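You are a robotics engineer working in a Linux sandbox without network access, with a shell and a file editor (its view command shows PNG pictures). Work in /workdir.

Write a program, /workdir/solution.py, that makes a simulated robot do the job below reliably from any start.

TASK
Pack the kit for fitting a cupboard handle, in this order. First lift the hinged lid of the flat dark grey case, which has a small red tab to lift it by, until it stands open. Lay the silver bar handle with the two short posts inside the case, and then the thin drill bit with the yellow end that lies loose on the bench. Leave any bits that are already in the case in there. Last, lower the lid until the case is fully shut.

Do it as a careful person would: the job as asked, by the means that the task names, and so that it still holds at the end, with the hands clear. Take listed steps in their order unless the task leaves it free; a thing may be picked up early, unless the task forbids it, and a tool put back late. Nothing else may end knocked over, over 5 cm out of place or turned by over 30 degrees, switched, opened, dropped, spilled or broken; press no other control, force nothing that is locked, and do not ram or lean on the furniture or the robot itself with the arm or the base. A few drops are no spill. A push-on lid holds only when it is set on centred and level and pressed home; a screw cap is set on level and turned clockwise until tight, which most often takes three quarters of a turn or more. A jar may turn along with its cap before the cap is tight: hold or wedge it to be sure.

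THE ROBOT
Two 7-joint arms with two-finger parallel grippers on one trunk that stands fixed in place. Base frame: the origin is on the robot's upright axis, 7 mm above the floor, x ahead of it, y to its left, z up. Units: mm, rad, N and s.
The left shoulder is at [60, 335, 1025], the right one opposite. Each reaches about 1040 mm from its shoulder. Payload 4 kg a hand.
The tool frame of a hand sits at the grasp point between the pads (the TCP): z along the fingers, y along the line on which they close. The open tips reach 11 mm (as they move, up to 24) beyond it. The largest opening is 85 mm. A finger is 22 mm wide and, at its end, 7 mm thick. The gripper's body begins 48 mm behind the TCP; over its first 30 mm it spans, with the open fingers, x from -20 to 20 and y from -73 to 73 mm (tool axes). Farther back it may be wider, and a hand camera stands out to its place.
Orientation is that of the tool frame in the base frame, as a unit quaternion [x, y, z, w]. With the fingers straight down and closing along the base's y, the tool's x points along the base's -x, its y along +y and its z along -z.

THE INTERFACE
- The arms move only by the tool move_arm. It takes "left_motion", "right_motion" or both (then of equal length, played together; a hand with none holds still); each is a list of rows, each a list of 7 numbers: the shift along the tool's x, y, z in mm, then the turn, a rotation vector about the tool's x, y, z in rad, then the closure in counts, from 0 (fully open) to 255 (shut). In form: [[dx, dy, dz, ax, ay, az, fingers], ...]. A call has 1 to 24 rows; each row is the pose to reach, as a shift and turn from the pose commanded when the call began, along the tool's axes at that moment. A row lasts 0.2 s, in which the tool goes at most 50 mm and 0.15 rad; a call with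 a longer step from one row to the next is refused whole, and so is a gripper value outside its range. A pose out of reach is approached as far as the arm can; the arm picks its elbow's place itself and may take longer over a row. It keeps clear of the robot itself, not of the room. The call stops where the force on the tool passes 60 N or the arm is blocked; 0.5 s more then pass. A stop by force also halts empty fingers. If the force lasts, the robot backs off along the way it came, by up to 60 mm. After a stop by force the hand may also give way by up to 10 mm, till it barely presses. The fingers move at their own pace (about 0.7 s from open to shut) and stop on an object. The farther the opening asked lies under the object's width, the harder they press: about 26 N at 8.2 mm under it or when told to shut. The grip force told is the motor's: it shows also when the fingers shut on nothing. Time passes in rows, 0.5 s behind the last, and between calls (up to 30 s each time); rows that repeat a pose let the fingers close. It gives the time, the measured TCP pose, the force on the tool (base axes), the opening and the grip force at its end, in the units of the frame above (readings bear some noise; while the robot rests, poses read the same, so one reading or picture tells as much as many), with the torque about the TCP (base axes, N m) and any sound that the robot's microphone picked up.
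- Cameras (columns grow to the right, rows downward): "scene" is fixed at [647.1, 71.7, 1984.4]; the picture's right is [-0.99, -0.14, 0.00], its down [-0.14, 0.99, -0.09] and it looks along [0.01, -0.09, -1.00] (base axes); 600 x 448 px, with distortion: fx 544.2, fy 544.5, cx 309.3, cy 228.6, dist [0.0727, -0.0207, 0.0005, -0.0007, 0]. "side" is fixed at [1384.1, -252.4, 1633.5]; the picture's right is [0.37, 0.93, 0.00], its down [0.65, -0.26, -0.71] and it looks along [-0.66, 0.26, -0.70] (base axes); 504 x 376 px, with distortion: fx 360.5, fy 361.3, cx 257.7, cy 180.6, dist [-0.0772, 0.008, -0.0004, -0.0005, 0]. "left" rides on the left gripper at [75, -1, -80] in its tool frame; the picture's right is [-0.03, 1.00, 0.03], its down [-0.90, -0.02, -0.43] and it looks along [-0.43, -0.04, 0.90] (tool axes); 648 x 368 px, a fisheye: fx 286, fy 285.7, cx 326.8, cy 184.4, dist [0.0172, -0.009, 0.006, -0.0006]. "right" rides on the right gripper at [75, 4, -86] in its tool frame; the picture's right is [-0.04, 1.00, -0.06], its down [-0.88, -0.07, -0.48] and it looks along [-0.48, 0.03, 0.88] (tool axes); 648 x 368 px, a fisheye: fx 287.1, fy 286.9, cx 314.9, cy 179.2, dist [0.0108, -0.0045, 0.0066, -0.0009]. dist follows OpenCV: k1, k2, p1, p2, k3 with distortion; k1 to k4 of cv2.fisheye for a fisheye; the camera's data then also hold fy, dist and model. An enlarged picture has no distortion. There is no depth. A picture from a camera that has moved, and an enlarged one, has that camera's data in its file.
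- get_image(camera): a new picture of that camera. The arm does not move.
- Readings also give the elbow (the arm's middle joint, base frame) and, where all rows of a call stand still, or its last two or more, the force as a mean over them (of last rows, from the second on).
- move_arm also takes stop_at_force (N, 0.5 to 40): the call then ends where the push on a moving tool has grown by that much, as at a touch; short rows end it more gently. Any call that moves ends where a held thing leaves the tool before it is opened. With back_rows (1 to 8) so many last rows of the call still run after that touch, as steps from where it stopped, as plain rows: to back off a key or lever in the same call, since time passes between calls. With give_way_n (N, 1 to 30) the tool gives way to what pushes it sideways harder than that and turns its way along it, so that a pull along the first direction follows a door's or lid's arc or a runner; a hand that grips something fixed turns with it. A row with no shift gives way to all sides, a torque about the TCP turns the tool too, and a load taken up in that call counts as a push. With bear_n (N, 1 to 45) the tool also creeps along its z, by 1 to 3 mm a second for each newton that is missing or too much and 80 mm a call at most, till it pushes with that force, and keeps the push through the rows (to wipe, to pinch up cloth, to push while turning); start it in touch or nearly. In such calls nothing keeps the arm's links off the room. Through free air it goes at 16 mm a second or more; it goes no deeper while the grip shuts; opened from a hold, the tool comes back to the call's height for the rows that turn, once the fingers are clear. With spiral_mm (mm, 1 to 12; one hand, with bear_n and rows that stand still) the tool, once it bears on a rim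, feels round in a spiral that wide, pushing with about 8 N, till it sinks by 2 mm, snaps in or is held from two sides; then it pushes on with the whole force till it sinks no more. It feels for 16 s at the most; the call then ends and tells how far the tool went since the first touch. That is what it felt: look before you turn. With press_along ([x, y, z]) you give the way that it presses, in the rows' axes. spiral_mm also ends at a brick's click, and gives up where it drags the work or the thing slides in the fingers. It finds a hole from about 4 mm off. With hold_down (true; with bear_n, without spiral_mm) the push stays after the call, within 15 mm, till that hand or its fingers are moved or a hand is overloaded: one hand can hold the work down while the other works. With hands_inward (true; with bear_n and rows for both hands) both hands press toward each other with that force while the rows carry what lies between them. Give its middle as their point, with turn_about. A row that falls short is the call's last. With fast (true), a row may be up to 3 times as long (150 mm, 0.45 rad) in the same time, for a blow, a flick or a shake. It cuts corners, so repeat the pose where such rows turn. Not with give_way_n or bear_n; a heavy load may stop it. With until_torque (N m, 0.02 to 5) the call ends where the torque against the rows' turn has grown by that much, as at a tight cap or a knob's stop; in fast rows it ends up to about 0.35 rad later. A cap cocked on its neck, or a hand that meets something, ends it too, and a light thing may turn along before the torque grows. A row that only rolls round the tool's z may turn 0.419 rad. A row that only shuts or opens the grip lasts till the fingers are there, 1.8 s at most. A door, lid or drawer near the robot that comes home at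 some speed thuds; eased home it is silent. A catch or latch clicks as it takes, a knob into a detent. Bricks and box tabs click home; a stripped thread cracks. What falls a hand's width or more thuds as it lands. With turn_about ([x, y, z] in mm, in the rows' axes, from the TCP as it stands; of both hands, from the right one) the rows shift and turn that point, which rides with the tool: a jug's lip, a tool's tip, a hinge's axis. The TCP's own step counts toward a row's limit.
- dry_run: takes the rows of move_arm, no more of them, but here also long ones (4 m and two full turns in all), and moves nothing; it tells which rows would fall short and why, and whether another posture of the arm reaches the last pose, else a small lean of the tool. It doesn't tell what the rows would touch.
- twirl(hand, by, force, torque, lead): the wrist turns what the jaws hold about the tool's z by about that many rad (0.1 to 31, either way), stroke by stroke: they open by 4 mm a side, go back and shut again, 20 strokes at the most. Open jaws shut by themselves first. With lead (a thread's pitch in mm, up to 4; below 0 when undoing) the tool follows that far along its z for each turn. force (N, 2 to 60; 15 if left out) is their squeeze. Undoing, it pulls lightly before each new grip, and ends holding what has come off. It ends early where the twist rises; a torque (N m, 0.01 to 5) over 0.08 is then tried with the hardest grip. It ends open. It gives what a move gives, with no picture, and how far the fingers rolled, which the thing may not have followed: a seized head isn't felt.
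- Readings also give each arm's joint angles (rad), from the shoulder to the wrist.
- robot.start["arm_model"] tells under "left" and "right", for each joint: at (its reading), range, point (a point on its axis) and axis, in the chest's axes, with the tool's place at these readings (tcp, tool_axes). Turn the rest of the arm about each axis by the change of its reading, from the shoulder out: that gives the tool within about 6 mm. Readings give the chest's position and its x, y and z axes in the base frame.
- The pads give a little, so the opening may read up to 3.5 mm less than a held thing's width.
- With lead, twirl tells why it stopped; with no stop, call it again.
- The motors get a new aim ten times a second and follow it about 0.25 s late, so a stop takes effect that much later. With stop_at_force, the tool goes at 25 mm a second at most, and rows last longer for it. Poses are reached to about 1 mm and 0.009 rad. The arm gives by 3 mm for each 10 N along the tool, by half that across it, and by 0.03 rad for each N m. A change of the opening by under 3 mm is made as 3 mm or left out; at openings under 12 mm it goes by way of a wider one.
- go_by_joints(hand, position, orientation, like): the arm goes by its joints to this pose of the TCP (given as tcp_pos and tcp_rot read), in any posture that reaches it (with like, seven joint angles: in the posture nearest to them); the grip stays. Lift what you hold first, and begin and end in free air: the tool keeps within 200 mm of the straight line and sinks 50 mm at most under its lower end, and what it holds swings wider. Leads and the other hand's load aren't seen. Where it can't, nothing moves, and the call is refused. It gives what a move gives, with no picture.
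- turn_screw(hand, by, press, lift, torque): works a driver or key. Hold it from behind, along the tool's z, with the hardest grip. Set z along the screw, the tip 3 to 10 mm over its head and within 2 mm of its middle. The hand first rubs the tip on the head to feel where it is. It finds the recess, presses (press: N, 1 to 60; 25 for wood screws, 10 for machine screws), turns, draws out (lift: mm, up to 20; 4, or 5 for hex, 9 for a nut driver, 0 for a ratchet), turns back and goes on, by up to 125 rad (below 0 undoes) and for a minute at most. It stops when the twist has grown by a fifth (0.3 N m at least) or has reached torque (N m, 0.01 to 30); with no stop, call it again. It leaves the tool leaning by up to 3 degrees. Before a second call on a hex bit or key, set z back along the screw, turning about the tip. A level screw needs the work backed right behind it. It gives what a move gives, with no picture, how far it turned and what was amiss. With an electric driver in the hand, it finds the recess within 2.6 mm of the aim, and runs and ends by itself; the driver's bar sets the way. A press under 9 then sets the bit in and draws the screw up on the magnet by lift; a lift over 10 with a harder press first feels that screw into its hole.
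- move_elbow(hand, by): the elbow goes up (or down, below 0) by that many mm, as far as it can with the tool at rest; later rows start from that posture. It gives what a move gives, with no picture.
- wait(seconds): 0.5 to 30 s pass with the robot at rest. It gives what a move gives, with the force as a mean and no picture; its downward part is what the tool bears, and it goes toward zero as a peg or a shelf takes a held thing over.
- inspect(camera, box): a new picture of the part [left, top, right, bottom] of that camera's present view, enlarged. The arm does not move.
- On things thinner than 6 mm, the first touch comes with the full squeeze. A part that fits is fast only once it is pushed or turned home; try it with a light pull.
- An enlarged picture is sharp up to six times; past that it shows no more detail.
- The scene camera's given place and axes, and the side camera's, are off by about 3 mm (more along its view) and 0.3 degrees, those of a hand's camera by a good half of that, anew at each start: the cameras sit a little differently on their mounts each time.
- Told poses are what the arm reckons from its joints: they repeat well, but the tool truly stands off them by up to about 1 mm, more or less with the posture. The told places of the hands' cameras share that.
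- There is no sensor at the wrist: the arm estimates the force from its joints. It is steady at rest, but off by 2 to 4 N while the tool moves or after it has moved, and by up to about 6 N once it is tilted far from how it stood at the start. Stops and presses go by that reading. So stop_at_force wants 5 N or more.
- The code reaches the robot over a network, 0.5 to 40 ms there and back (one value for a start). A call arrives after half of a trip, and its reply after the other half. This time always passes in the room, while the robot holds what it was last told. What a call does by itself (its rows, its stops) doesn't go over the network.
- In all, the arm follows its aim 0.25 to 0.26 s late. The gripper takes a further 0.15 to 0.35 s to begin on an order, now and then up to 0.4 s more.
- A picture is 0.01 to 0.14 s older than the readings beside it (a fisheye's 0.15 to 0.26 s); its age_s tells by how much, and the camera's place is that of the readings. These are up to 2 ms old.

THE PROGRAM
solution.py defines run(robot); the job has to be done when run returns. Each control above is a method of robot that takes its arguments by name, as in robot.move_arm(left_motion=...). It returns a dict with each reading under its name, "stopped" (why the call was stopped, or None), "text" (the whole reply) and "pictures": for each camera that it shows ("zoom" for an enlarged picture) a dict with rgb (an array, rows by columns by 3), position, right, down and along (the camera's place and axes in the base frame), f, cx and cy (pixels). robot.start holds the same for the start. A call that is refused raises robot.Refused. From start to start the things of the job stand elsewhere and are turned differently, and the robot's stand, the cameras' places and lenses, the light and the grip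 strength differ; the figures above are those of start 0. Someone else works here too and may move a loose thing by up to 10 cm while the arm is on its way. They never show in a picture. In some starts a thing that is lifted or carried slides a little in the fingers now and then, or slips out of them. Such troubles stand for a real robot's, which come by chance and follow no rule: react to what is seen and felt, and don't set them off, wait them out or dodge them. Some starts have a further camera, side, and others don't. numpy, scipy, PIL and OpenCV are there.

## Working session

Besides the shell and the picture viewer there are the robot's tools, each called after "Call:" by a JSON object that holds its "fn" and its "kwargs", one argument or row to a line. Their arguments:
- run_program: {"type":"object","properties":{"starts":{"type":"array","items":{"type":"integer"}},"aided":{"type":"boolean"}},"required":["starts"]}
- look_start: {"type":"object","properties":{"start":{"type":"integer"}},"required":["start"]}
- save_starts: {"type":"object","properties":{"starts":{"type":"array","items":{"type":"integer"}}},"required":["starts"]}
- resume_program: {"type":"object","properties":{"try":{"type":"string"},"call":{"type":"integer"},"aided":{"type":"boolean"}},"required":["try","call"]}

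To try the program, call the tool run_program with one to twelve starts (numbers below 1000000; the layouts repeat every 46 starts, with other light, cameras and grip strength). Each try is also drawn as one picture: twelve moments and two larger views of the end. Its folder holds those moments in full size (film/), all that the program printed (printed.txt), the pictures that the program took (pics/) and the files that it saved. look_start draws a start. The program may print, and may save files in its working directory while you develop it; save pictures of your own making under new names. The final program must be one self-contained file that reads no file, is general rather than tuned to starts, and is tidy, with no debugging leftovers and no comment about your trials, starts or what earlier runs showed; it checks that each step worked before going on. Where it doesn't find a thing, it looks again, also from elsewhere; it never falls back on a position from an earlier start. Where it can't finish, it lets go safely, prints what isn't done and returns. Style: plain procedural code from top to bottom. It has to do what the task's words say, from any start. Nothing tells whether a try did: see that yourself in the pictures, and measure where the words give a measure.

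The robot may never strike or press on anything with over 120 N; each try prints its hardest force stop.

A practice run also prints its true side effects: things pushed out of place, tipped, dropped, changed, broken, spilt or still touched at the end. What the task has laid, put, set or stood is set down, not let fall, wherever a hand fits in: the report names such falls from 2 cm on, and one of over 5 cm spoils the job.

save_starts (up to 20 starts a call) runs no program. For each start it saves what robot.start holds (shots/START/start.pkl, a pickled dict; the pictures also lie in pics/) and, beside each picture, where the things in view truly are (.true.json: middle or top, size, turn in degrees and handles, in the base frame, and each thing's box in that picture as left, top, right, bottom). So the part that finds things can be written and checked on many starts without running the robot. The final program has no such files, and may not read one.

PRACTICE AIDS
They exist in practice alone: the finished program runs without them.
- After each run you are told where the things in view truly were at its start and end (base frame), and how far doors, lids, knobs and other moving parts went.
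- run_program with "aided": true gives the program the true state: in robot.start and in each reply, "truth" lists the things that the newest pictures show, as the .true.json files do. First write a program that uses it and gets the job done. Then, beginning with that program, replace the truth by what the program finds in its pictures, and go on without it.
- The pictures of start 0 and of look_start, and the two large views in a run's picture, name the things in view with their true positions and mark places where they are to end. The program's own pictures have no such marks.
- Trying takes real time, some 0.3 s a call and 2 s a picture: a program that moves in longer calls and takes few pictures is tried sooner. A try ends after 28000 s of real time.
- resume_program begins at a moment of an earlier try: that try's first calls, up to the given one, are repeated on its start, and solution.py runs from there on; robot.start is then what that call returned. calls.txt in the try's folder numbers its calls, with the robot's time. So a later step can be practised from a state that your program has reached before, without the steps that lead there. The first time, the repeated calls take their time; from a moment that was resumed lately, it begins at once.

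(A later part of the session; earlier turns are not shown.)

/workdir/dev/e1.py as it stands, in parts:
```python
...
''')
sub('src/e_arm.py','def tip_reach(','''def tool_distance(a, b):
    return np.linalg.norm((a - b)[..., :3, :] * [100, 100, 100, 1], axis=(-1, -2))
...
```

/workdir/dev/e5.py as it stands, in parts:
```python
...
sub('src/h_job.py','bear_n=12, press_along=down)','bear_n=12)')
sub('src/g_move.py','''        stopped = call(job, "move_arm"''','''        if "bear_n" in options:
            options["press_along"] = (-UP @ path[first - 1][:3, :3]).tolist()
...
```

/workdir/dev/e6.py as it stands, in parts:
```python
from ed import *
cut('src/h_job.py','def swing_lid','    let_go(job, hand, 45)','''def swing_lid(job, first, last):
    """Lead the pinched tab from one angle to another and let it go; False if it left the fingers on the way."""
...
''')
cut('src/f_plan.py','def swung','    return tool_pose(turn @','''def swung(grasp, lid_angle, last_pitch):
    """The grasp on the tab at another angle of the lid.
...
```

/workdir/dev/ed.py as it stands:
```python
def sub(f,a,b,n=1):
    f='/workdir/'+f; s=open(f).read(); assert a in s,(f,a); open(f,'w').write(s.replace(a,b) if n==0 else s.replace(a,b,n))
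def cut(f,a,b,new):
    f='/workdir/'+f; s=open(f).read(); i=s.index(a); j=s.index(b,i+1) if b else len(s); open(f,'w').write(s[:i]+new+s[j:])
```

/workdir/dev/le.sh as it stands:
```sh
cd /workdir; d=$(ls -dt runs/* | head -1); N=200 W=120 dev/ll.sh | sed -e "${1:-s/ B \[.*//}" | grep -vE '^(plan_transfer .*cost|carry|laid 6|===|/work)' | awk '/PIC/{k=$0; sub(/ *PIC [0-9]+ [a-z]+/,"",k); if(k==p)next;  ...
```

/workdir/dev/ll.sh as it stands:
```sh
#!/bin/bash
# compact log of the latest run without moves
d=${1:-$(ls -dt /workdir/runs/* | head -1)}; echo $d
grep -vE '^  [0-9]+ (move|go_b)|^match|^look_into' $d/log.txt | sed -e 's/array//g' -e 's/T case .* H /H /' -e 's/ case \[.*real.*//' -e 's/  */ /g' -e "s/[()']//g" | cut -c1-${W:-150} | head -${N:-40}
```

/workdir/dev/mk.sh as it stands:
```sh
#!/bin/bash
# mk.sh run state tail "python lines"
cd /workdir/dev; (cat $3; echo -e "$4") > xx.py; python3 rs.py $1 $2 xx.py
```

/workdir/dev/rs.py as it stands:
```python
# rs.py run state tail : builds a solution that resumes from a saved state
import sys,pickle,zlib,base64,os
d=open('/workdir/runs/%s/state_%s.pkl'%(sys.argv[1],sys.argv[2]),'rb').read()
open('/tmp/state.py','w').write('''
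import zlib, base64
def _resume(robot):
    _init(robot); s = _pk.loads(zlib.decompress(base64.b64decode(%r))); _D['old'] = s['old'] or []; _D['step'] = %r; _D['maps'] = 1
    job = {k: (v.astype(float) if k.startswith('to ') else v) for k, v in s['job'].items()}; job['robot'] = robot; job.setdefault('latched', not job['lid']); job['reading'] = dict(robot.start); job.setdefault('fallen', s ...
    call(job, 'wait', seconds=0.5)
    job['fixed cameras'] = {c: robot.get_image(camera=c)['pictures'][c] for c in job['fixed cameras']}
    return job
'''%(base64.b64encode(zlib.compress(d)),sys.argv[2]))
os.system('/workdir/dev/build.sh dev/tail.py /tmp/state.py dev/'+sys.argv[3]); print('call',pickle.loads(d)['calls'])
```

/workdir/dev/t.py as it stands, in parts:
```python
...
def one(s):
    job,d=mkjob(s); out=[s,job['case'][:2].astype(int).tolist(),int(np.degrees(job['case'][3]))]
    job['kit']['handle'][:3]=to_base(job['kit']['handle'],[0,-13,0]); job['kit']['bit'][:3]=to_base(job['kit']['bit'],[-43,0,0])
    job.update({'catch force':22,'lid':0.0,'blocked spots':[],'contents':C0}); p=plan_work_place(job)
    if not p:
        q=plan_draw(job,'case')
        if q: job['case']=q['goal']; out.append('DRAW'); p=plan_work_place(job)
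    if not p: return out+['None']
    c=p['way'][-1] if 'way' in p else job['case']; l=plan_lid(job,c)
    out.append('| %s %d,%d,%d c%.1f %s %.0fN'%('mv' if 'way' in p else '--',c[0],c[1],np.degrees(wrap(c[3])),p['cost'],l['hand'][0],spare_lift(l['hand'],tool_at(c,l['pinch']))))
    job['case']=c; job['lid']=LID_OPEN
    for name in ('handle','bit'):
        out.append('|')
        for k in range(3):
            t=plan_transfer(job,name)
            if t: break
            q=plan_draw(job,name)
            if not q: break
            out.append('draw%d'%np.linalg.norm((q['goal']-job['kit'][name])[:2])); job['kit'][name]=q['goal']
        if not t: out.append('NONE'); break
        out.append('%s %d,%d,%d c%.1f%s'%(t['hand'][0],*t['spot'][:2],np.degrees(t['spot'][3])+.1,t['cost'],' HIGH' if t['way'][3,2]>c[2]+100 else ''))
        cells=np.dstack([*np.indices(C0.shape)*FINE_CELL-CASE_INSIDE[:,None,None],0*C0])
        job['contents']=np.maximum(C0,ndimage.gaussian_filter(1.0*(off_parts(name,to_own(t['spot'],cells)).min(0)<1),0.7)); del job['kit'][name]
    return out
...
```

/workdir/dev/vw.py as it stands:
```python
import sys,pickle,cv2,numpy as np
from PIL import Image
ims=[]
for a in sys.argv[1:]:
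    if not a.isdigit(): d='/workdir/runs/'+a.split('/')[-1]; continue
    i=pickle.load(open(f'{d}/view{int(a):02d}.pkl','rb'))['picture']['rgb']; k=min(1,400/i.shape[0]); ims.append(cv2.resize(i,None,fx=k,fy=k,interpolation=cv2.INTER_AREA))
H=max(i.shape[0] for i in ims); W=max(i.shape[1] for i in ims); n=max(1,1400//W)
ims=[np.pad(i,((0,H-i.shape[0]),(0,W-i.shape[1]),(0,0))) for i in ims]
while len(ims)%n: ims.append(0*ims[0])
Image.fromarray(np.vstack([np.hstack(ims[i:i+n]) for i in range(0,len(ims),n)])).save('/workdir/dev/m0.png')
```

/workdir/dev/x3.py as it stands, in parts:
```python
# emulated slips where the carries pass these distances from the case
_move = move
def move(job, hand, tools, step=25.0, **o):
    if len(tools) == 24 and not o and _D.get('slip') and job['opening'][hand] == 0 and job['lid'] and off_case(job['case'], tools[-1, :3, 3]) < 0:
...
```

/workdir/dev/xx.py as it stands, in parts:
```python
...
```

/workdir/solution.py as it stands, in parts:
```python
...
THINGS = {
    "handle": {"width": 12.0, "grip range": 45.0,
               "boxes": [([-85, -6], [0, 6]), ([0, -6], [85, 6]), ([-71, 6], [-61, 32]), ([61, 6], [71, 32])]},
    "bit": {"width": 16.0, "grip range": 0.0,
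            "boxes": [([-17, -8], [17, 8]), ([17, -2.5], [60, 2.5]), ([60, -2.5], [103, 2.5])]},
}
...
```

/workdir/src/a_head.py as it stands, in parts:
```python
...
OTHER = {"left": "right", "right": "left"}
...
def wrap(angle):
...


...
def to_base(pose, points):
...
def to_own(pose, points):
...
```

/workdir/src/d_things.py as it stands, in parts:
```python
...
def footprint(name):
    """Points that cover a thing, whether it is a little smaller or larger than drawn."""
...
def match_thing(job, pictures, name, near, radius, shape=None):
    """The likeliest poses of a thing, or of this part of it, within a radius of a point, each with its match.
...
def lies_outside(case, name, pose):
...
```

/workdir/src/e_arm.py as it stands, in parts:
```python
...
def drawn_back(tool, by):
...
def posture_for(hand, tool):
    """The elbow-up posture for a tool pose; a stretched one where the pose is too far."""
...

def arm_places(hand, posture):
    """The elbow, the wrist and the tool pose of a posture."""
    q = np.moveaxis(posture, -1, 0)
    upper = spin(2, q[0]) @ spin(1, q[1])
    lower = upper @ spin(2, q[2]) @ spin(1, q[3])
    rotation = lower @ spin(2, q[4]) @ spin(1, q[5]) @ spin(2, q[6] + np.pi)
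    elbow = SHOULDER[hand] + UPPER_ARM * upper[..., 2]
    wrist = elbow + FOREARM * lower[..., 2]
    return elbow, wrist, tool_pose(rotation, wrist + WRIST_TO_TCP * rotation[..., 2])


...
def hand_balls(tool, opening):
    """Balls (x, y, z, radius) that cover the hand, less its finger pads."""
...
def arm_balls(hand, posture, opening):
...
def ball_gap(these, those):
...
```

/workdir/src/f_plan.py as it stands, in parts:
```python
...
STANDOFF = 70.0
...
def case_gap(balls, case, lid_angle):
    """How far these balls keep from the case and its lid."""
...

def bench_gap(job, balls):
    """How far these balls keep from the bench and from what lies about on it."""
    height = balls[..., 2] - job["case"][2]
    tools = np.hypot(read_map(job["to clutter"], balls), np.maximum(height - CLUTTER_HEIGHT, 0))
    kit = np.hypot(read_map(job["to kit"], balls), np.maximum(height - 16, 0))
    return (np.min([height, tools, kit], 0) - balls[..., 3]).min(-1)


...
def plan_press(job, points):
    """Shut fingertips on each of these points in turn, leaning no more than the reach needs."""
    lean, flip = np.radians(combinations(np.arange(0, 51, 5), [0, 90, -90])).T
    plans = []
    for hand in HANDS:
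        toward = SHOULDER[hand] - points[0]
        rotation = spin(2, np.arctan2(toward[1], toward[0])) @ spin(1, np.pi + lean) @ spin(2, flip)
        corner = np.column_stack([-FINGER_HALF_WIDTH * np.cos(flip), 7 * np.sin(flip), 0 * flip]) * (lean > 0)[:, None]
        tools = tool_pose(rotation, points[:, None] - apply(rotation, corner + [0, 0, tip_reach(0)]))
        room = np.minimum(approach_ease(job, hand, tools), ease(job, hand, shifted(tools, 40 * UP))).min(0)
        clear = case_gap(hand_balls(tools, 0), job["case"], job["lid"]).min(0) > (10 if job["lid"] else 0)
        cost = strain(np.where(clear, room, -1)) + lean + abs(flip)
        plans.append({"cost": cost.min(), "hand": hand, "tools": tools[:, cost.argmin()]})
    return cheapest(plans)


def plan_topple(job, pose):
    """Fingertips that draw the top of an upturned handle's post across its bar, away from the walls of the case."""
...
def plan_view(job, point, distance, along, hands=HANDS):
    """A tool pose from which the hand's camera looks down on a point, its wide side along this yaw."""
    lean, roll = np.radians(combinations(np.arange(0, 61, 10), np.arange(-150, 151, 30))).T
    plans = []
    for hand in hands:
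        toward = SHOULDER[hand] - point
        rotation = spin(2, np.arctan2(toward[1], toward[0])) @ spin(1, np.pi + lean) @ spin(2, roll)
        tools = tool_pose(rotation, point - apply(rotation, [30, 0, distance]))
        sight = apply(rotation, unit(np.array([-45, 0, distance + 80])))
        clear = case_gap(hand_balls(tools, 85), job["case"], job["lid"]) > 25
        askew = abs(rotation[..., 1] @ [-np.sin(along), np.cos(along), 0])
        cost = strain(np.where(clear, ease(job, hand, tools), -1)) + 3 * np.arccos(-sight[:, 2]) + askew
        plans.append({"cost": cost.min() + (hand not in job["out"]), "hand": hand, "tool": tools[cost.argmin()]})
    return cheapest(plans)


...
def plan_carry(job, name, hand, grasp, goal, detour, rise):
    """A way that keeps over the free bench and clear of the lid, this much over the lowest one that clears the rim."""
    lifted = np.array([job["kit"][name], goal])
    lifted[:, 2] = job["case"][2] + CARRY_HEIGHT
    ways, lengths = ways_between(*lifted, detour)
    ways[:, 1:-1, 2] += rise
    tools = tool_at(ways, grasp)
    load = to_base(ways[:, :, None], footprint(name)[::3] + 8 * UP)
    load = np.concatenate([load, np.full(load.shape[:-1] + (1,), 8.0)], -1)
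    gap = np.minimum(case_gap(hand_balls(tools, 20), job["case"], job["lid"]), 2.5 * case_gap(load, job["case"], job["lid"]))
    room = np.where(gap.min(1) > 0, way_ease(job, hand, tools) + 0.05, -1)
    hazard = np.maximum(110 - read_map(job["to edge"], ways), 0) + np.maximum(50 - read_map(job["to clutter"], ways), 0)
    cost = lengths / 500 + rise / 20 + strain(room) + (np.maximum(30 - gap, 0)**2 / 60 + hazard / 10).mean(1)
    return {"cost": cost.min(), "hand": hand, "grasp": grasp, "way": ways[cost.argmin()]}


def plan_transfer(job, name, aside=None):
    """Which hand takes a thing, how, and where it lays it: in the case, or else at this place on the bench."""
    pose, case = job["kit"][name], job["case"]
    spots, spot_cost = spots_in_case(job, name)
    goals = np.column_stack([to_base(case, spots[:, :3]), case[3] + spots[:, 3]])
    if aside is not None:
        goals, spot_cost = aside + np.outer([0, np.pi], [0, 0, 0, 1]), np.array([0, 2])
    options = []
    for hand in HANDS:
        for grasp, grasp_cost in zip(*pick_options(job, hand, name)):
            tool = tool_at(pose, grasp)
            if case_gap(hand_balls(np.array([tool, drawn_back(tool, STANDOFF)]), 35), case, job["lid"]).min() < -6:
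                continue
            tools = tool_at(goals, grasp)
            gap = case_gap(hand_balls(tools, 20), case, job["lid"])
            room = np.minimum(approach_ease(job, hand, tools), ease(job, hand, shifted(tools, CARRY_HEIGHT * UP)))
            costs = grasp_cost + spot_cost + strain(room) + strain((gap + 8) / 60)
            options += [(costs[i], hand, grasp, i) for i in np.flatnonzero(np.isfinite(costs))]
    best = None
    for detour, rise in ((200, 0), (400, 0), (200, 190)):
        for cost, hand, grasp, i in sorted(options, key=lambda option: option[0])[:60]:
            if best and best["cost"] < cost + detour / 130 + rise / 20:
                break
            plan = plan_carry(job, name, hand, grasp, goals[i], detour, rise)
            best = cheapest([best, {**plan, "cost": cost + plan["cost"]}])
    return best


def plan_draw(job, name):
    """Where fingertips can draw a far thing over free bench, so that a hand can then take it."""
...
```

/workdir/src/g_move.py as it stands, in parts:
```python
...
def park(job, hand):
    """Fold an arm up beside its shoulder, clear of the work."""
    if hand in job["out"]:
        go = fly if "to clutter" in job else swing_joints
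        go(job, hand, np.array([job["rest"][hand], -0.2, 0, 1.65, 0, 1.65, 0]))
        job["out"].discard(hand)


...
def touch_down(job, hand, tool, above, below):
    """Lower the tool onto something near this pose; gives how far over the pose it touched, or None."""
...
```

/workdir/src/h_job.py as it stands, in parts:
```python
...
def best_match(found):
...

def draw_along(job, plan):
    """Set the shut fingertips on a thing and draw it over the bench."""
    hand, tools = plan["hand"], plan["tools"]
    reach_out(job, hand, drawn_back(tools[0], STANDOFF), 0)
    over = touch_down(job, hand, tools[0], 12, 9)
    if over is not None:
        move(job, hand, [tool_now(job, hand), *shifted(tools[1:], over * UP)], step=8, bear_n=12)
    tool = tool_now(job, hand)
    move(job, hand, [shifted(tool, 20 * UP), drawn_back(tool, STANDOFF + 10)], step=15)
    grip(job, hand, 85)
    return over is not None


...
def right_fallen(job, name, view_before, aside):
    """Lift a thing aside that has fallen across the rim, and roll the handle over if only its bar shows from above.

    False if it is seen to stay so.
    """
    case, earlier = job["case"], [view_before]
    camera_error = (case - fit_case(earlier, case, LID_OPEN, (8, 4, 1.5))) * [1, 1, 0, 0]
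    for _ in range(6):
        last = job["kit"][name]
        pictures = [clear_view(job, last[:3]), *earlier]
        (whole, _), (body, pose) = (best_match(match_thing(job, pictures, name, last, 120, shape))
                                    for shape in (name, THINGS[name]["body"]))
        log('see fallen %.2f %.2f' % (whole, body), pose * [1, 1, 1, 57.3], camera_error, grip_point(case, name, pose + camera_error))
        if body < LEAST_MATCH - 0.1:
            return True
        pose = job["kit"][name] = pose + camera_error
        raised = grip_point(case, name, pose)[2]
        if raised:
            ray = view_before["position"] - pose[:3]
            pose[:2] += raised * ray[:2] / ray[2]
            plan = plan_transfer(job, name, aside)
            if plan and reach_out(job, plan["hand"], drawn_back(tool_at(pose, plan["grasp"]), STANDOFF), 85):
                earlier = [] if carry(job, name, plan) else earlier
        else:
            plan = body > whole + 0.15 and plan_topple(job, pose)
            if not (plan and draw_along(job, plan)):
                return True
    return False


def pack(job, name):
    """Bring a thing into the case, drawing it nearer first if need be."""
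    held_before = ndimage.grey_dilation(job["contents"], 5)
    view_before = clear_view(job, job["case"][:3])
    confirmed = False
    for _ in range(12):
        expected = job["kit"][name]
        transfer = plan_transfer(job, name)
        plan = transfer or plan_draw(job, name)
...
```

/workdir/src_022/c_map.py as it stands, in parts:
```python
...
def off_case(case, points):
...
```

```bash
/workdir/dev/le.sh; cd /workdir/dev; ./mk.sh 034_start35 handle x3.py "WANT=[20,5,-3,-10]; NAME='handle'"
```

```text
 PIC 1 scene H [793.6 11. 853. -16. ] [853.0, 866.0]
see handle [0.94, [793.5, 12.3, 853.1, 344.3], 0.29, [746. , 101.7, 853.1, 85. ]]
NOTE emulated 25
 PIC 3 scene H [649.7 61.6 853. -6. ] [853.0, 866.0]
see fallen 0.90 0.86 [652.1 100.1 853.1 173.5] [ 2. -11.1 0. -0. ] [0. 0. 0.]
shows 4.0
see handle [1.03, [652.1, 100.1, 853.1, 173.9], 0.48, [667.3, 101. , 853.1, 168. ]]
see handle [0.88, [655.2, 87.5, 853.1, 173.3], 0.19, [687.9, 85.3, 853.1, 168.5]]
NOTE emulated 12
 PIC 8 scene H [635.4 97.7 847. 42. ] [847.0, 919.0]
see fallen 0.63 0.61 [615.1 126.8 853.1 41.8] [ 1.3 -9.5 0. -0. ] [35. 0. 36.]
laid -39.5 [-1.2 -0.5 1.3]
 PIC 9 scene H [660.5 126.4 853. 173. ] [853.0, 866.0]
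see fallen 0.58 0.87 [656.2 114. 853.1 173.3] [ 1.3 -9.5 0. -0. ] [0. 0. 0.]
draw_along [] -> False
shows 0.0
see handle [0.56, [656.6, 113.6, 853.1, 354.9]]
see handle []
see handle [0.29, [788.7, 507.5, 853.1, 318.6], 0.04, [810. , 530.4, 853.1, 135.7]]
see handle [0.18, [403.9, 199.9, 853.1, 65.8], -0.02, [398.4, 186.9, 853.1, 246.1]]
see handle [0.11, [392.7, 86.7, 853.1, 96.3]]
see handle [0.41, [466.1, 141.9, 853.1, 186.5], 0.02, [485. , 129.2, 853.1, 200.1]]
see handle [0.17, [658.6, 100.3, 853.1, 355.1], -0.13, [637.7, 101.3, 853.1, 348.7]]
see handle [0.42, [464.4, 142. , 853.1, 187.1], -0.03, [469.2, 124.7, 853.1, 207.2]]
see handle [0.19, [592.8, -9.7, 853.1, 316.6], 0.14, [596.3, -8.5, 853.1, 140.2]]
see handle [0.2, [592.7, -9.6, 853.1, 316.2], 0.14, [596.3, -8.9, 853.1, 140.3]]
see handle [0.26, [407.9, 190.5, 853.1, 71.5], 0.17, [600.6, -18.8, 853.1, 134.3]]
see handle [0.36, [640.3, 106.9, 853.1, 171.6], 0.11, [605.6, -25.4, 853.1, 134.1]]
see handle [0.17, [355.3, 377.3, 853.1, 56.5], 0.02, [370. , 347.4, 853.1, 24.4]]
see handle [0.14, [370.6, 595.6, 853.1, 300.6], 0.12, [453.3, 589.5, 853.1, 328.1]]
 REFUSED go_by_joints [right] it found no way there; nothing moved
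 REFUSED go_by_joints [right] it found no way there; nothing moved
 REFUSED go_by_joints [right] it found no way there; nothing moved
 REFUSED go_by_joints [right] it found no way there; nothing moved
 REFUSED go_by_joints [right] it found no way there; nothing moved
see handle [0.16, [329.9, 692.8, 853.1, 277. ], 0.11, [334.9, 614.5, 853.1, 271.3]]
see handle [0.74, [658.5, 103.4, 853.1, 352.8], 0.5, [662.7, 101.8, 853.1, -1.3]]
see handle [0.89, [656.8, 101.6, 853.1, 353.1], 0.26, [586.6, 60.7, 853.1, 68.6]]
NOTE emulated 2
 PIC 30 scene H [600.7 183.5 853. 177. ] [853.0, 891.0]
see fallen 0.45 0.91 [599.8 183.4 853.1 177.5] [ 0.5 -7.9 0. 0. ] [-45. 0. 30.4]
laid -1.6187601972255834 [-0.4 -0.9 2.5]
 PIC 31 scene H [600.4 182.5 853. 178. ] [853.0, 891.0]
see fallen 0.46 0.91 [599.7 182.5 853.1 177.7] [ 0.5 -7.9 0. 0. ] [-45. 0. 30.4]
laid -1.6187601972255834 [-0.8 -0.9 2.9]
 PIC 32 scene H [600.4 181.5 853. 178. ] [853.0, 891.0]
see fallen 0.45 0.87 [599.7 181. 853.1 -1.6] [ 0.5 -7.9 0. 0. ] [45. 0. 30.4]
laid -1.00035473630669 [0.1 0. 2.6]
 PIC 33 scene H [600.2 180.5 853. 179. ] [853.0, 891.0]
see fallen 0.45 0.86 [599.8 180.4 853.1 -1.4] [ 0.5 -7.9 0. 0. ] [45. 0. 30.4]
laid 47.99964526369331 [-0.8 -0.5 0. ]
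 PIC 34 scene H [644.3 128.4 853. 174. ] [853.0, 891.0]
see fallen 0.46 0.90 [641.8 128.9 853.1 173.9] [ 0.5 -7.9 0. 0. ] [0. 0. 0.]
draw_along [] -> True
 PIC 35 scene H [649.2 140.1 853. 165. ] [853.0, 866.0]
see fallen 0.81 0.65 [641.7 128.9 853.1 165.6] [ 0.5 -7.9 0. 0. ] [0. 0. 0.]
look_for_case [] -> False
lid seen 102 0.1173581
look_for_case [] -> False
take_standing_tab [] -> False
look_for_case [] -> False
lid seen 70 0.095531926
look_for_case [] -> False
take_standing_tab [] -> False
look_for_case [] -> False
lid seen 70 0.09952832
look_for_case [] -> False
take_standing_tab [] -> False
look_for_case [] -> False
lid seen 102 0.11421483
look_for_case [] -> False
take_standing_tab [] -> False
look_for_case [] -> False
look_for_case [] -> False
False False
1683 solution.py
call 62
```

Call:
{"fn": "resume_program", "kwargs": {
  "try": "034_start35",
  "call": 62,
  "aided": true
}}

```text
start 35: the program ran to its end; ended at 729 s after 260 calls; force stops 0; side effects: bit case tipped; bit case was pushed out of place; bit was pushed out of place; bit was pushed out of place; picture: runs/045_start35/film.png
truly, at the start (base frame, mm): bit case lid middle [847.0, 276.0, 889.0], turned to -0.0 degrees (shut 0.0, open 100.0); bar handle middle [643.0, -105.0, 855.0], turned -91.0 degrees; bit case top [849.0, 276.0, 853.0], turned -80.0 degrees; drill bit middle [474.0, -54.0, 857.0], turned -78.0 degrees
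truly, at the end (base frame, mm): bit case lid middle [610.0, 504.0, 853.0], turned to 91.3 degrees (shut 0.0, open 100.0); bar handle middle [541.0, 65.0, 855.0], turned -17.0 degrees; bit case top [615.0, 380.0, 929.0], turned 2.0 degrees; drill bit middle [474.0, -54.0, 857.0], turned -78.0 degrees; bit case middle [615.0, 394.0, 929.0], turned 2.0 degrees; drill bit middle [609.0, 388.0, 875.0], turned 0.0 degrees; drill bit middle [627.0, 390.0, 860.0], turned 1.0 degrees
truly, parts that move: bit case lid turns from 0 (shut) to 100 (open) degrees: -0 at the start, -0 to 99.7 on the way, 91.3 at the end
False False
```

```bash
/workdir/dev/le.sh
```

```text
 PIC 1 scene H [ 629.5 -104.8 849. -91. ] [849.0, 861.0]
see handle [0.78, [ 632.1, -101.4, 848.7, 269.5], 0.24, [ 599.3, -164.3, 848.7, 186.4]]
NOTE emulated 20
 PIC 3 scene H [554.3 103. 849. -16. ] [849.0, 905.0]
see fallen 0.79 0.81 [553.7 103.5 848.7 165.5] [-5.3 -0.3 0. 0. ] [0. 0. 0.]
shows 0.0
see handle [0.41, [553.9, 103. , 848.7, 345.7], 0.17, [512.9, 118.7, 848.7, 156.3]]
see handle [0.11, [397.1, 279.1, 848.7, 283.1]]
see handle [0.41, [554.2, 103. , 848.7, 345.7], 0.17, [511.7, 118.6, 848.7, 156.9]]
see handle [0.18, [400.3, 101.4, 848.7, 275.3]]
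see handle [0.12, [477. , -54.3, 848.7, 283.2], 0.12, [477.4, -56.4, 848.7, 283.6]]
see handle [0.12, [732.5, 493.6, 848.7, 263.7], 0.04, [757.8, 503.8, 848.7, 117.4]]
see handle [0.07, [775.7, 547.9, 848.7, 178.1], 0.04, [794. , 545.3, 848.7, 355.3]]
see handle [0.22, [384.6, 171.5, 848.7, 268.8], 0.19, [384.8, 208.3, 848.7, 88.8]]
see handle [0.07, [574.4, 775.9, 848.7, 5.1]]
see handle [0.04, [788.5, 545.5, 848.7, 355.7], 0.03, [808.1, 543.1, 848.7, 353.3]]
see handle [0.26, [405.4, 157.3, 848.7, 93.1], 0.22, [371.3, 323.8, 848.7, 310.9]]
see handle [0.2, [400.9, 166.1, 848.7, 77.5], 0.18, [555.4, 111.5, 848.7, 154.4]]
see handle [-0.06, [384.9, 321.2, 848.7, 100.6], -0.21, [357. , 562. , 848.7, 272. ]]
 PIC 20 right H [537.1 52.1 849. -17. ] [849.0, 861.0]
see handle [0.16, [337.8, 705.8, 848.7, 55. ], 0.14, [744.6, 783.5, 848.7, 6.6]]
see handle [0.22, [344.7, 521.7, 848.7, 271.6], 0.22, [342.8, 673. , 848.7, 277.2]]
see handle [0.39, [553.6, 77.1, 848.7, 344.6], 0.16, [523.1, 317.9, 848.7, 181.7]]
see handle [0.57, [547.4, 74.6, 848.7, 163.9], 0.31, [570.6, 67.3, 848.7, 340.2]]
see handle [0.29, [523.5, 339.8, 848.7, 187.5], 0.26, [523.9, 539. , 848.7, 11. ]]
lid seen 71 0.0666662
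look_for_case [] -> True
take_standing_tab [] -> False
look_for_case [] -> True
look_for_case [] -> True
look_for_case [] -> True
lid seen 96 0.22837564
look_for_case [] -> True
take_standing_tab [] -> False
look_for_case [] -> True
look_for_case [] -> True
look_for_case [] -> True
lid seen 94 0.27606496
look_for_case [] -> True
take_standing_tab [] -> False
look_for_case [] -> True
lid seen 98 0.20655385
look_for_case [] -> True
take_standing_tab [] -> False
look_for_case [] -> True
look_for_case [] -> True
lid seen 93 0.28627765
look_for_case [] -> True
take_standing_tab [] -> False
look_for_case [] -> True
look_for_case [] -> True
lid seen 97 0.2059293
look_for_case [] -> True
take_standing_tab [] -> False
look_for_case [] -> True
look_for_case [] -> True
look_for_case [] -> True
lid seen 93 0.27133894
look_for_case [] -> True
take_standing_tab [] -> False
look_for_case [] -> True
look_for_case [] -> True
look_for_case [] -> True
lid seen 93 0.28372502
look_for_case [] -> True
take_standing_tab [] -> False
look_for_case [] -> True
look_for_case [] -> True
look_for_case [] -> True
look_for_case [] -> True
False False
```

```bash
cd /workdir; for d in runs/044_start29 runs/045_start35; do echo $d; grep -n "PIC" $d/log.txt | awk '{k=$7$8$9; if(k!=p) print; p=k}' | cut -c1-90 | head -12; grep -n "heard\|blocked" $d/log.txt | cut -c1-200 | head -5; done
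```

```text
runs/044_start29
4:  PIC 1 scene T case [553. 230. 853. -98.] lid 99.1 H [793.6  11.  853.  -16. ] [853.0, 
127:  PIC 26 right T case [538. 368. 915. -90.] lid 91.3 H [660.5 126.4 853.  173. ] [853.
runs/045_start35
4:  PIC 1 scene T case [538. 206. 849. -95.] lid 99.0 H [ 629.5 -104.8  849.   -91. ] [849
70:  PIC 20 right T case [537. 348. 911. -79.] lid 91.3 H [537.1  52.1 849.  -17. ] [849.0
112:  PIC 29 right T case [533. 359. 911. -84.] lid 91.3 H [537.1  52.1 849.  -17. ] [849.
118:  PIC 31 right T case [532. 364. 911. -86.] lid 91.3 H [537.1  52.1 849.  -17. ] [849.
142:  PIC 35 left T case [532. 361. 912. -86.] lid 94.2 H [537.1  52.1 849.  -17. ] [849.0
145:  PIC 36 scene T case [532. 364. 911. -86.] lid 91.3 H [537.1  52.1 849.  -17. ] [849.
148:  PIC 37 left T case [548. 366. 911. -85.] lid 91.4 H [537.1  52.1 849.  -17. ] [849.0
154:  PIC 39 left T case [563. 369. 911. -84.] lid 91.4 H [537.1  52.1 849.  -17. ] [849.0
184:  PIC 45 right T case [561. 376. 911. -87.] lid 91.3 H [537.1  52.1 849.  -17. ] [849.
206:  PIC 48 left T case [561. 373. 912. -87.] lid 94.3 H [537.1  52.1 849.  -17. ] [849.0
209:  PIC 49 scene T case [560. 376. 911. -87.] lid 91.3 H [537.1  52.1 849.  -17. ] [849.
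212:  PIC 50 right T case [559. 381. 911. -89.] lid 91.3 H [537.1  52.1 849.  -17. ] [849.
```

```bash
cd /workdir; sed -n 109,127p runs/044_start29/log.txt | sed 's/  */ /g' | cut -c1-170; sed -n 65,70p runs/045_start35/log.txt | sed 's/  */ /g' | cut -c1-170; cd dev; python3 vw.py 045_start35 3 4 044_start29 8 9 30
```

```text
 PIC 21 side T case [553. 230. 853. -98.] lid 99.1 H [660.5 126.4 853. 173. ] [853.0, 866.0] B [623.4 -46.4 853. 135. ]
see handle [(0.19, array([592.8, -9.7, 853.1, 316.6])), (0.14, array([596.3, -8.5, 853.1, 140.2]))]
 PIC 22 side T case [553. 230. 853. -98.] lid 99.1 H [660.5 126.4 853. 173. ] [853.0, 866.0] B [623.4 -46.4 853. 135. ]
see handle [(0.2, array([592.7, -9.6, 853.1, 316.2])), (0.14, array([596.3, -8.9, 853.1, 140.3]))]
 79 go_b l n0 t312 [ 476. 246.7 1128.4] F [ 0. -1.1 -0.4] w 84.8 0.1 q [-0.1 0. -0.1 1.6 0. 1.2 0. ] {'dq': 0.1} 
 80 go_b l n0 t313 [ 486.6 244.8 1064.9] F [ 0. -1.3 0.6] w 84.8 0.0 q [-0.2 0.2 -0. 1.6 0. 1.2 -0. ] {'dq': 0.01} 
 PIC 23 left T case [553. 230. 853. -98.] lid 99.1 H [660.5 126.4 853. 173. ] [853.0, 866.0] B [623.4 -46.4 853. 135. ]
see handle [(0.26, array([407.9, 190.5, 853.1, 71.5])), (0.17, array([600.6, -18.8, 853.1, 134.3]))]
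 82 go_b l n0 t317 [ 491.3 6.1 1064.7] F [-1.5 -0.5 -0.1] w 84.8 0.1 q [-0.6 0.4 -0. 1.3 0. 1.3 -0.6] {'dq': 0.03} 
 PIC 24 left T case [553. 230. 853. -98.] lid 99.1 H [660.5 126.4 853. 173. ] [853.0, 866.0] B [623.4 -46.4 853. 135. ]
see handle [(0.36, array([640.3, 106.9, 853.1, 171.6])), (0.11, array([605.6, -25.4, 853.1, 134.1]))]
 84 go_b l n0 t322 [ 448.5 450.2 1216.1] F [-0.4 -0.9 0.8] w 84.8 0.1 q [ 0.3 -0.1 0. 1.6 0. 1.2 -0. ] {'dq': 0.04} 
 85 go_b l n0 t324 [ 487.4 461.9 1064. ] F [ 0.1 0.5 -0.5] w 84.8 0.0 q [ 0.3 0.2 0.1 1.6 -0. 1.2 0. ] {'dq': 0.06} 
 PIC 25 left T case [553. 230. 853. -98.] lid 99.1 H [660.5 126.4 853. 173. ] [853.0, 866.0] B [623.4 -46.4 853. 135. ]
see handle [(0.17, array([355.3, 377.3, 853.1, 56.5])), (0.02, array([370. , 347.4, 853.1, 24.4]))]
 87 go_b l n0 t327 [ 474.9 460.2 1130.6] F [-0.7 -0.9 0. ] w 84.8 0.1 q [ 0.3 0.1 0.1 1.6 -0. 1.2 0. ] {'dq': 0.01} 
 88 go_b l n0 t329 [ 300.6 330. 1166.4] F [ 0.1 -1.7 -0.8] w 84.8 0.1 q [ 0. -0.2 -0. 1.7 -0. 1.6 0. ] {'dq': 0.03} 
 89 go_b r n0 t334 [445.3 571.8 962.4] F [2.6 1.2 2.1] w 84.8 0.1 q [ 1.2 1.3 -0.1 0.4 -0. 0.4 1.6] {'dq': 0.08} 
 PIC 26 right T case [538. 368. 915. -90.] lid 91.3 H [660.5 126.4 853. 173. ] [853.0, 866.0] B [623.4 -46.4 853. 135. ]
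 PIC 19 left T case [538. 206. 849. -95.] lid 99.0 H [554.3 103. 849. -16. ] [849.0, 905.0] B [465.1 -11.9 849. -78. ]
see handle [(-0.06, array([384.9, 321.2, 848.7, 100.6])), (-0.21, array([357. , 562. , 848.7, 272. ]))]
 45 go_b l n0 t222 [ 464.8 439.1 1124. ] F [-1.1 2.9 -0.5] w 85.1 0.1 q [ 0.2 0. 0. 1.6 -0. 1.2 0. ] {'dq': 0.0} 
 46 go_b l n0 t224 [ 301.2 330.2 1165.7] F [-1.3 0.2 -2. ] w 85.1 0.1 q [ 0. -0.2 -0. 1.7 -0. 1.6 0. ] {'dq': 0.03} 
 47 go_b r n0 t231 [439.6 552.9 971.6] F [-0.2 -1.2 -1.3] w 84.8 0.1 q [ 1.2 1.2 -0. 0.6 -0. 0.3 2.2] {'dq': 0.06} 
 PIC 20 right T case [537. 348. 911. -79.] lid 91.3 H [537.1 52.1 849. -17. ] [849.0, 861.0] B [465.1 -11.9 849. -78. ]
```

View /workdir/dev/m0.png

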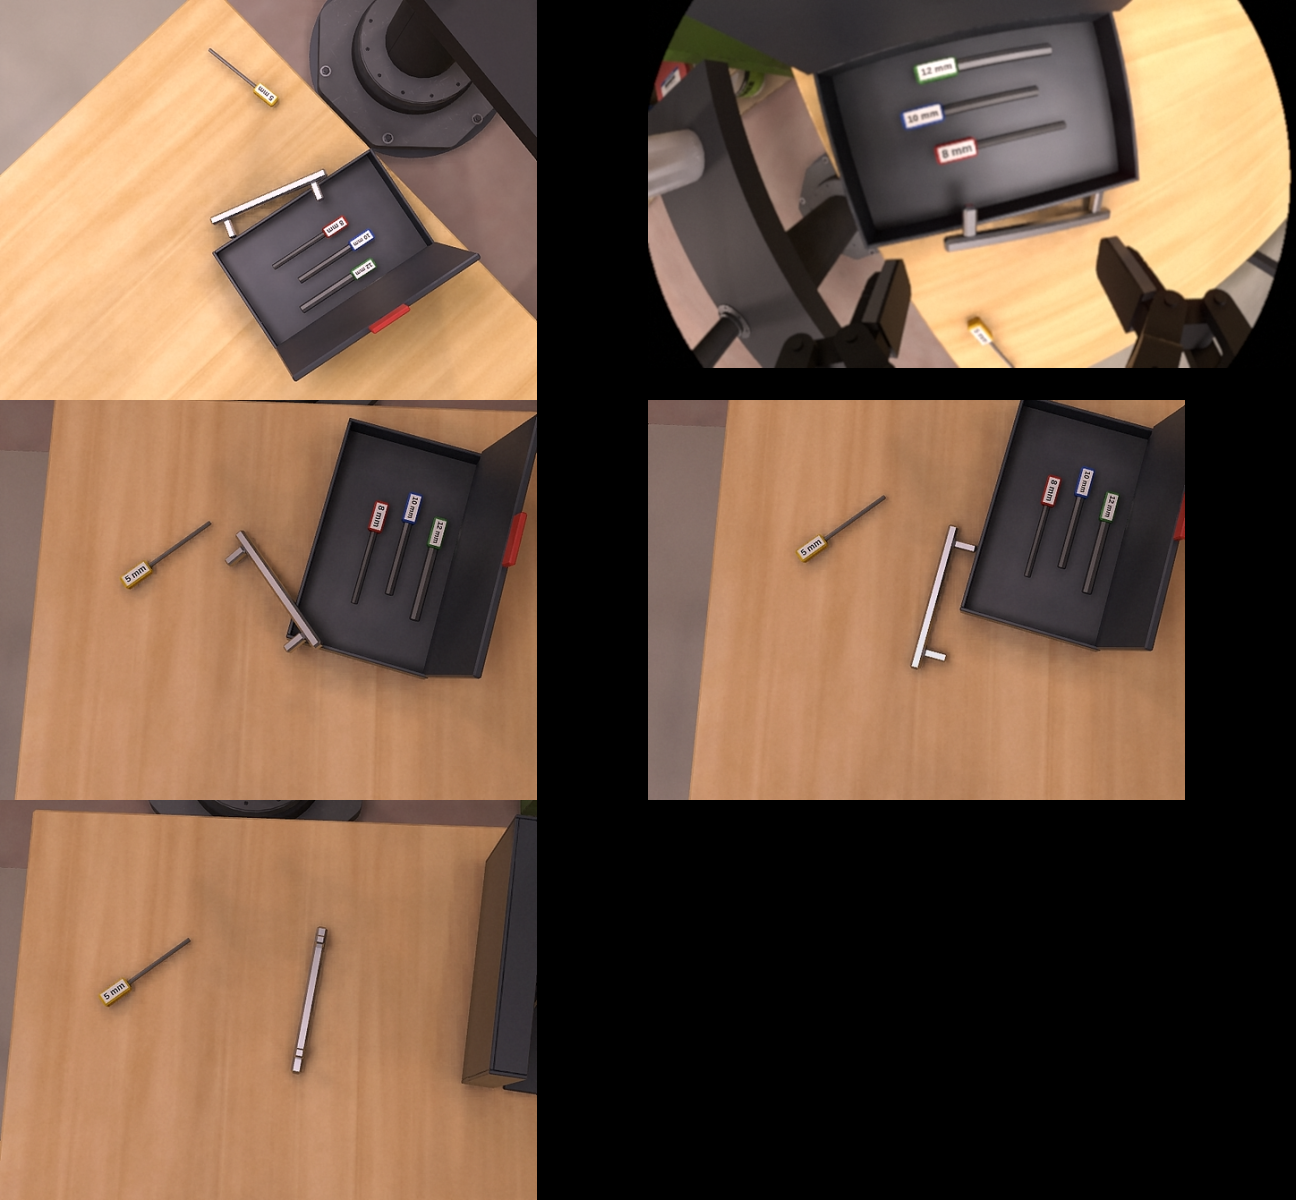

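```bash
cd /workdir/dev; python3 - <<'E'
from ed import *
sub('src/f_plan.py','def bench_gap(','''def arm_gap(job, hand, tools, opening):
    """How far an arm with these tool poses keeps from the case, its lid and the other arm at rest."""
    balls = arm_balls(hand, posture_for(hand, tools), opening)
    resting = arm_balls(OTHER[hand], rest_posture(job, OTHER[hand]), 85)
    return np.minimum(case_gap(balls, job["case"], job["lid"]), ball_gap(balls, resting) - 20)


def bench_gap(''')
sub('src/e_arm.py','def arm_places(','''def rest_posture(job, hand):
    return np.array([job["rest"][hand], -0.2, 0, 1.65, 0, 1.65, 0])


def arm_places(''')
sub('src/g_move.py','np.array([job["rest"][hand], -0.2, 0, 1.65, 0, 1.65, 0])','rest_posture(job, hand)')
sub('src/f_plan.py','case_gap(hand_balls(tools, 0), job["case"], job["lid"]).min(0) > (10 if job["lid"] else 0)','arm_gap(job, hand, tools, 0).min(0) > (6 if job["lid"] else 0)')
sub('src/f_plan.py','case_gap(hand_balls(tools, 85), job["case"], job["lid"]) > 25','arm_gap(job, hand, tools, 85) > 25')
sub('src/f_plan.py','case_gap(hand_balls(np.array([tool, drawn_back(tool, STANDOFF)]), 35), case, job["lid"]).min()','arm_gap(job, hand, np.array([tool, drawn_back(tool, STANDOFF)]), 35).min()')
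sub('src/f_plan.py','gap = case_gap(hand_balls(tools, 20), case, job["lid"])','gap = arm_gap(job, hand, tools, 20)')
sub('src/f_plan.py','''    gap = np.minimum(case_gap(hand_balls(tools, 20), job["case"], job["lid"]), 2.5 *''','''    arm = arm_balls(hand, posture_for(hand, tools), 20)
    gap = np.minimum(case_gap(arm, job["case"], job["lid"]), 2.5 *''')
cut('src/h_job.py','        else:\n            plan = body >','def pack(','''        elif lies_outside(case, body, pose) and off_case(case, to_base(pose, footprint(body))).min() < 38:
            plan = plan_draw(job, name)
            if not plan:
                break
            if draw_along(job, plan, 45):
                job["kit"][name] = plan["goal"]
        else:
            plan = body_match > whole_match + 0.15 and plan_topple(job, pose)
            if not (plan and draw_along(job, plan)):
                return True
    return False


''')
sub('src/h_job.py','''        (whole, _), (body, pose) = (best_match(match_thing(job, pictures, name, last, 120, shape))
                                    for shape in (name, THINGS[name]["body"]))''','''        whole_match, _ = best_match(match_thing(job, pictures, name, last, 120))
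        body_match, pose = best_match(match_thing(job, pictures, name, last, 120, body))''')
sub('src/h_job.py','% (whole, body)','% (whole_match, body_match)')
sub('src/h_job.py','if body < LEAST','if body_match < LEAST')
sub('src/h_job.py','case, earlier = job["case"], [view_before]','case, body, earlier = job["case"], THINGS[name]["body"], [view_before]')
sub('src/h_job.py','''    """Lift a thing aside that has fallen across the rim, and roll the handle over if only its bar shows from above.

    False if it is seen to stay so.
''','''    """Bring a fallen thing to lie flat and free; False if it is seen to stay otherwise.

    It is lifted aside from the rim and drawn away from a wall, and the handle is rolled over if only its bar shows.
''')
sub('src/h_job.py','''def draw_along(job, plan):
    """Set the shut fingertips on a thing and draw it over the bench."""''','''def draw_along(job, plan, above=12):
    """Feel for a thing with the shut fingertips from this far above it, and draw it over the bench."""''')
sub('src/h_job.py','touch_down(job, hand, tools[0], 12, 9)','touch_down(job, hand, tools[0], above, 9)')
sub('dev/t.py',"        out.append('%s %d,%d,%d c%.1f%s'","        t['spot']=np.r_[to_own(c,t['way'][-1,:3]),wrap(t['way'][-1,3]-c[3])]\n        out.append('%s %d,%d,%d c%.1f%s'")
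E
cat pj.py; timeout 570 python3 t.py
```

```text
from lib import *
import lib
lib.CARRY_HEIGHT=48.
def mkjob(s):
    d=start(s); T=truth(s); case=true_case(T); P=d['pictures']
    top,free=bare_bench([P[c] for c in ('scene','left','right')],case)
    job={'case':case,'kit':{}}
    pts=map_points(case[2]); kit=np.full(MAP_SHAPE,999.)
    for n,k in (('bar handle','handle'),('drill bit','bit')):
        t=T[n]; p=np.array([*t['centre'][:2],case[2],np.radians(t['yaw'])]); job['kit'][k]=p
        h=np.array(t['size'][:2])/2
        kit=np.minimum(kit,box_distance(to_own(p,pts)[...,:2],-h,h))
    job['to kit']=np.maximum(kit,0)
    job['to clutter']=ndimage.distance_transform_edt(~(top&~free&(kit>25)))*CELL
    job['to edge']=ndimage.distance_transform_edt(ndimage.binary_dilation(top,iterations=6))*CELL
    job['sector']={h:max((1 if h=='left' else -1)*np.arctan2(p[1]-SHOULDER[h][1],p[0]-60) for p in [d[h+'_tcp_pos'],pts[top][np.linalg.norm(pts[top]-SHOULDER[h],axis=1).argmin()],case,*job['kit'].values()]) for h in HANDS}
    return job,d
if __name__=='__main__':
  for s in range(46):
    job,d=mkjob(s); out=[]
    q=np.array(d['left_joint angles'])*JOINT_SIGNS['left']; q2=np.array(d['right_joint angles'])*JOINT_SIGNS['right']
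    if s<2: print(arm_places('left',q)[2],d['left_tcp_pos'],arm_places('right',q2)[2],d['right_tcp_pos'],q2,posture_for('right',arm_places('right',q2)[2]))
    for bm in (0,20,40):
        lib.BRACE_MAX=bm
        p=plan_lid(job,job['case']); out.append(p and (p['hand'],round(float(p['cost']),1)))
    p=plan_slide(job,job['case'][None])
    print(s,job['case'][:2],int(np.degrees(job['case'][3])),out,'pack',packing_cost(job,job['case'][None]),'hold',p and (p['hand'],round(float(p['cost']),1)),[[ (lambda c:round(float(c.min()),1) if len(c) else None)(pick_options(job,h,k)[1]) for h in HANDS] for k in job['kit'].values()])multiprocessing.pool.RemoteTraceback: 
"""
Traceback (most recent call last):
  File "/workdir/dev/t.py", line 20, in one
    q=plan_draw(job,name)
  File "/workdir/src/f_plan.py", line 378, in plan_draw
    press = later < 8 and plan_press(job, ways[i, :, :3] + spot)
                          ~~~~~~~~~~^^^^^^^^^^^^^^^^^^^^^^^^^^^^
  File "/workdir/src/f_plan.py", line 254, in plan_press
    clear = arm_gap(job, hand, tools, 0).min(0) > (6 if job["lid"] else 0)
            ~~~~~~~^^^^^^^^^^^^^^^^^^^^^
  File "/workdir/src/f_plan.py", line 26, in arm_gap
    resting = arm_balls(OTHER[hand], rest_posture(job, OTHER[hand]), 85)
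                                     ~~~~~~~~~~~~^^^^^^^^^^^^^^^^^^
  File "/workdir/src/e_arm.py", line 55, in rest_posture
    return np.array([job["rest"][hand], -0.2, 0, 1.65, 0, 1.65, 0])
                     ~~~^^^^^^^^
KeyError: 'rest'
"""

The above exception was the direct cause of the following exception:

Traceback (most recent call last):
  File "/workdir/dev/t.py", line 30, in <module>
    for o in P.imap(one,list(map(int,sys.argv[1:])) or range(46)): print(*o)
             ~~~~~~^^^^^^^^^^^^^^^^^^^^^^^^^^^^^^^^^^^^^^^^^^^^^^
KeyError: 'rest'
```

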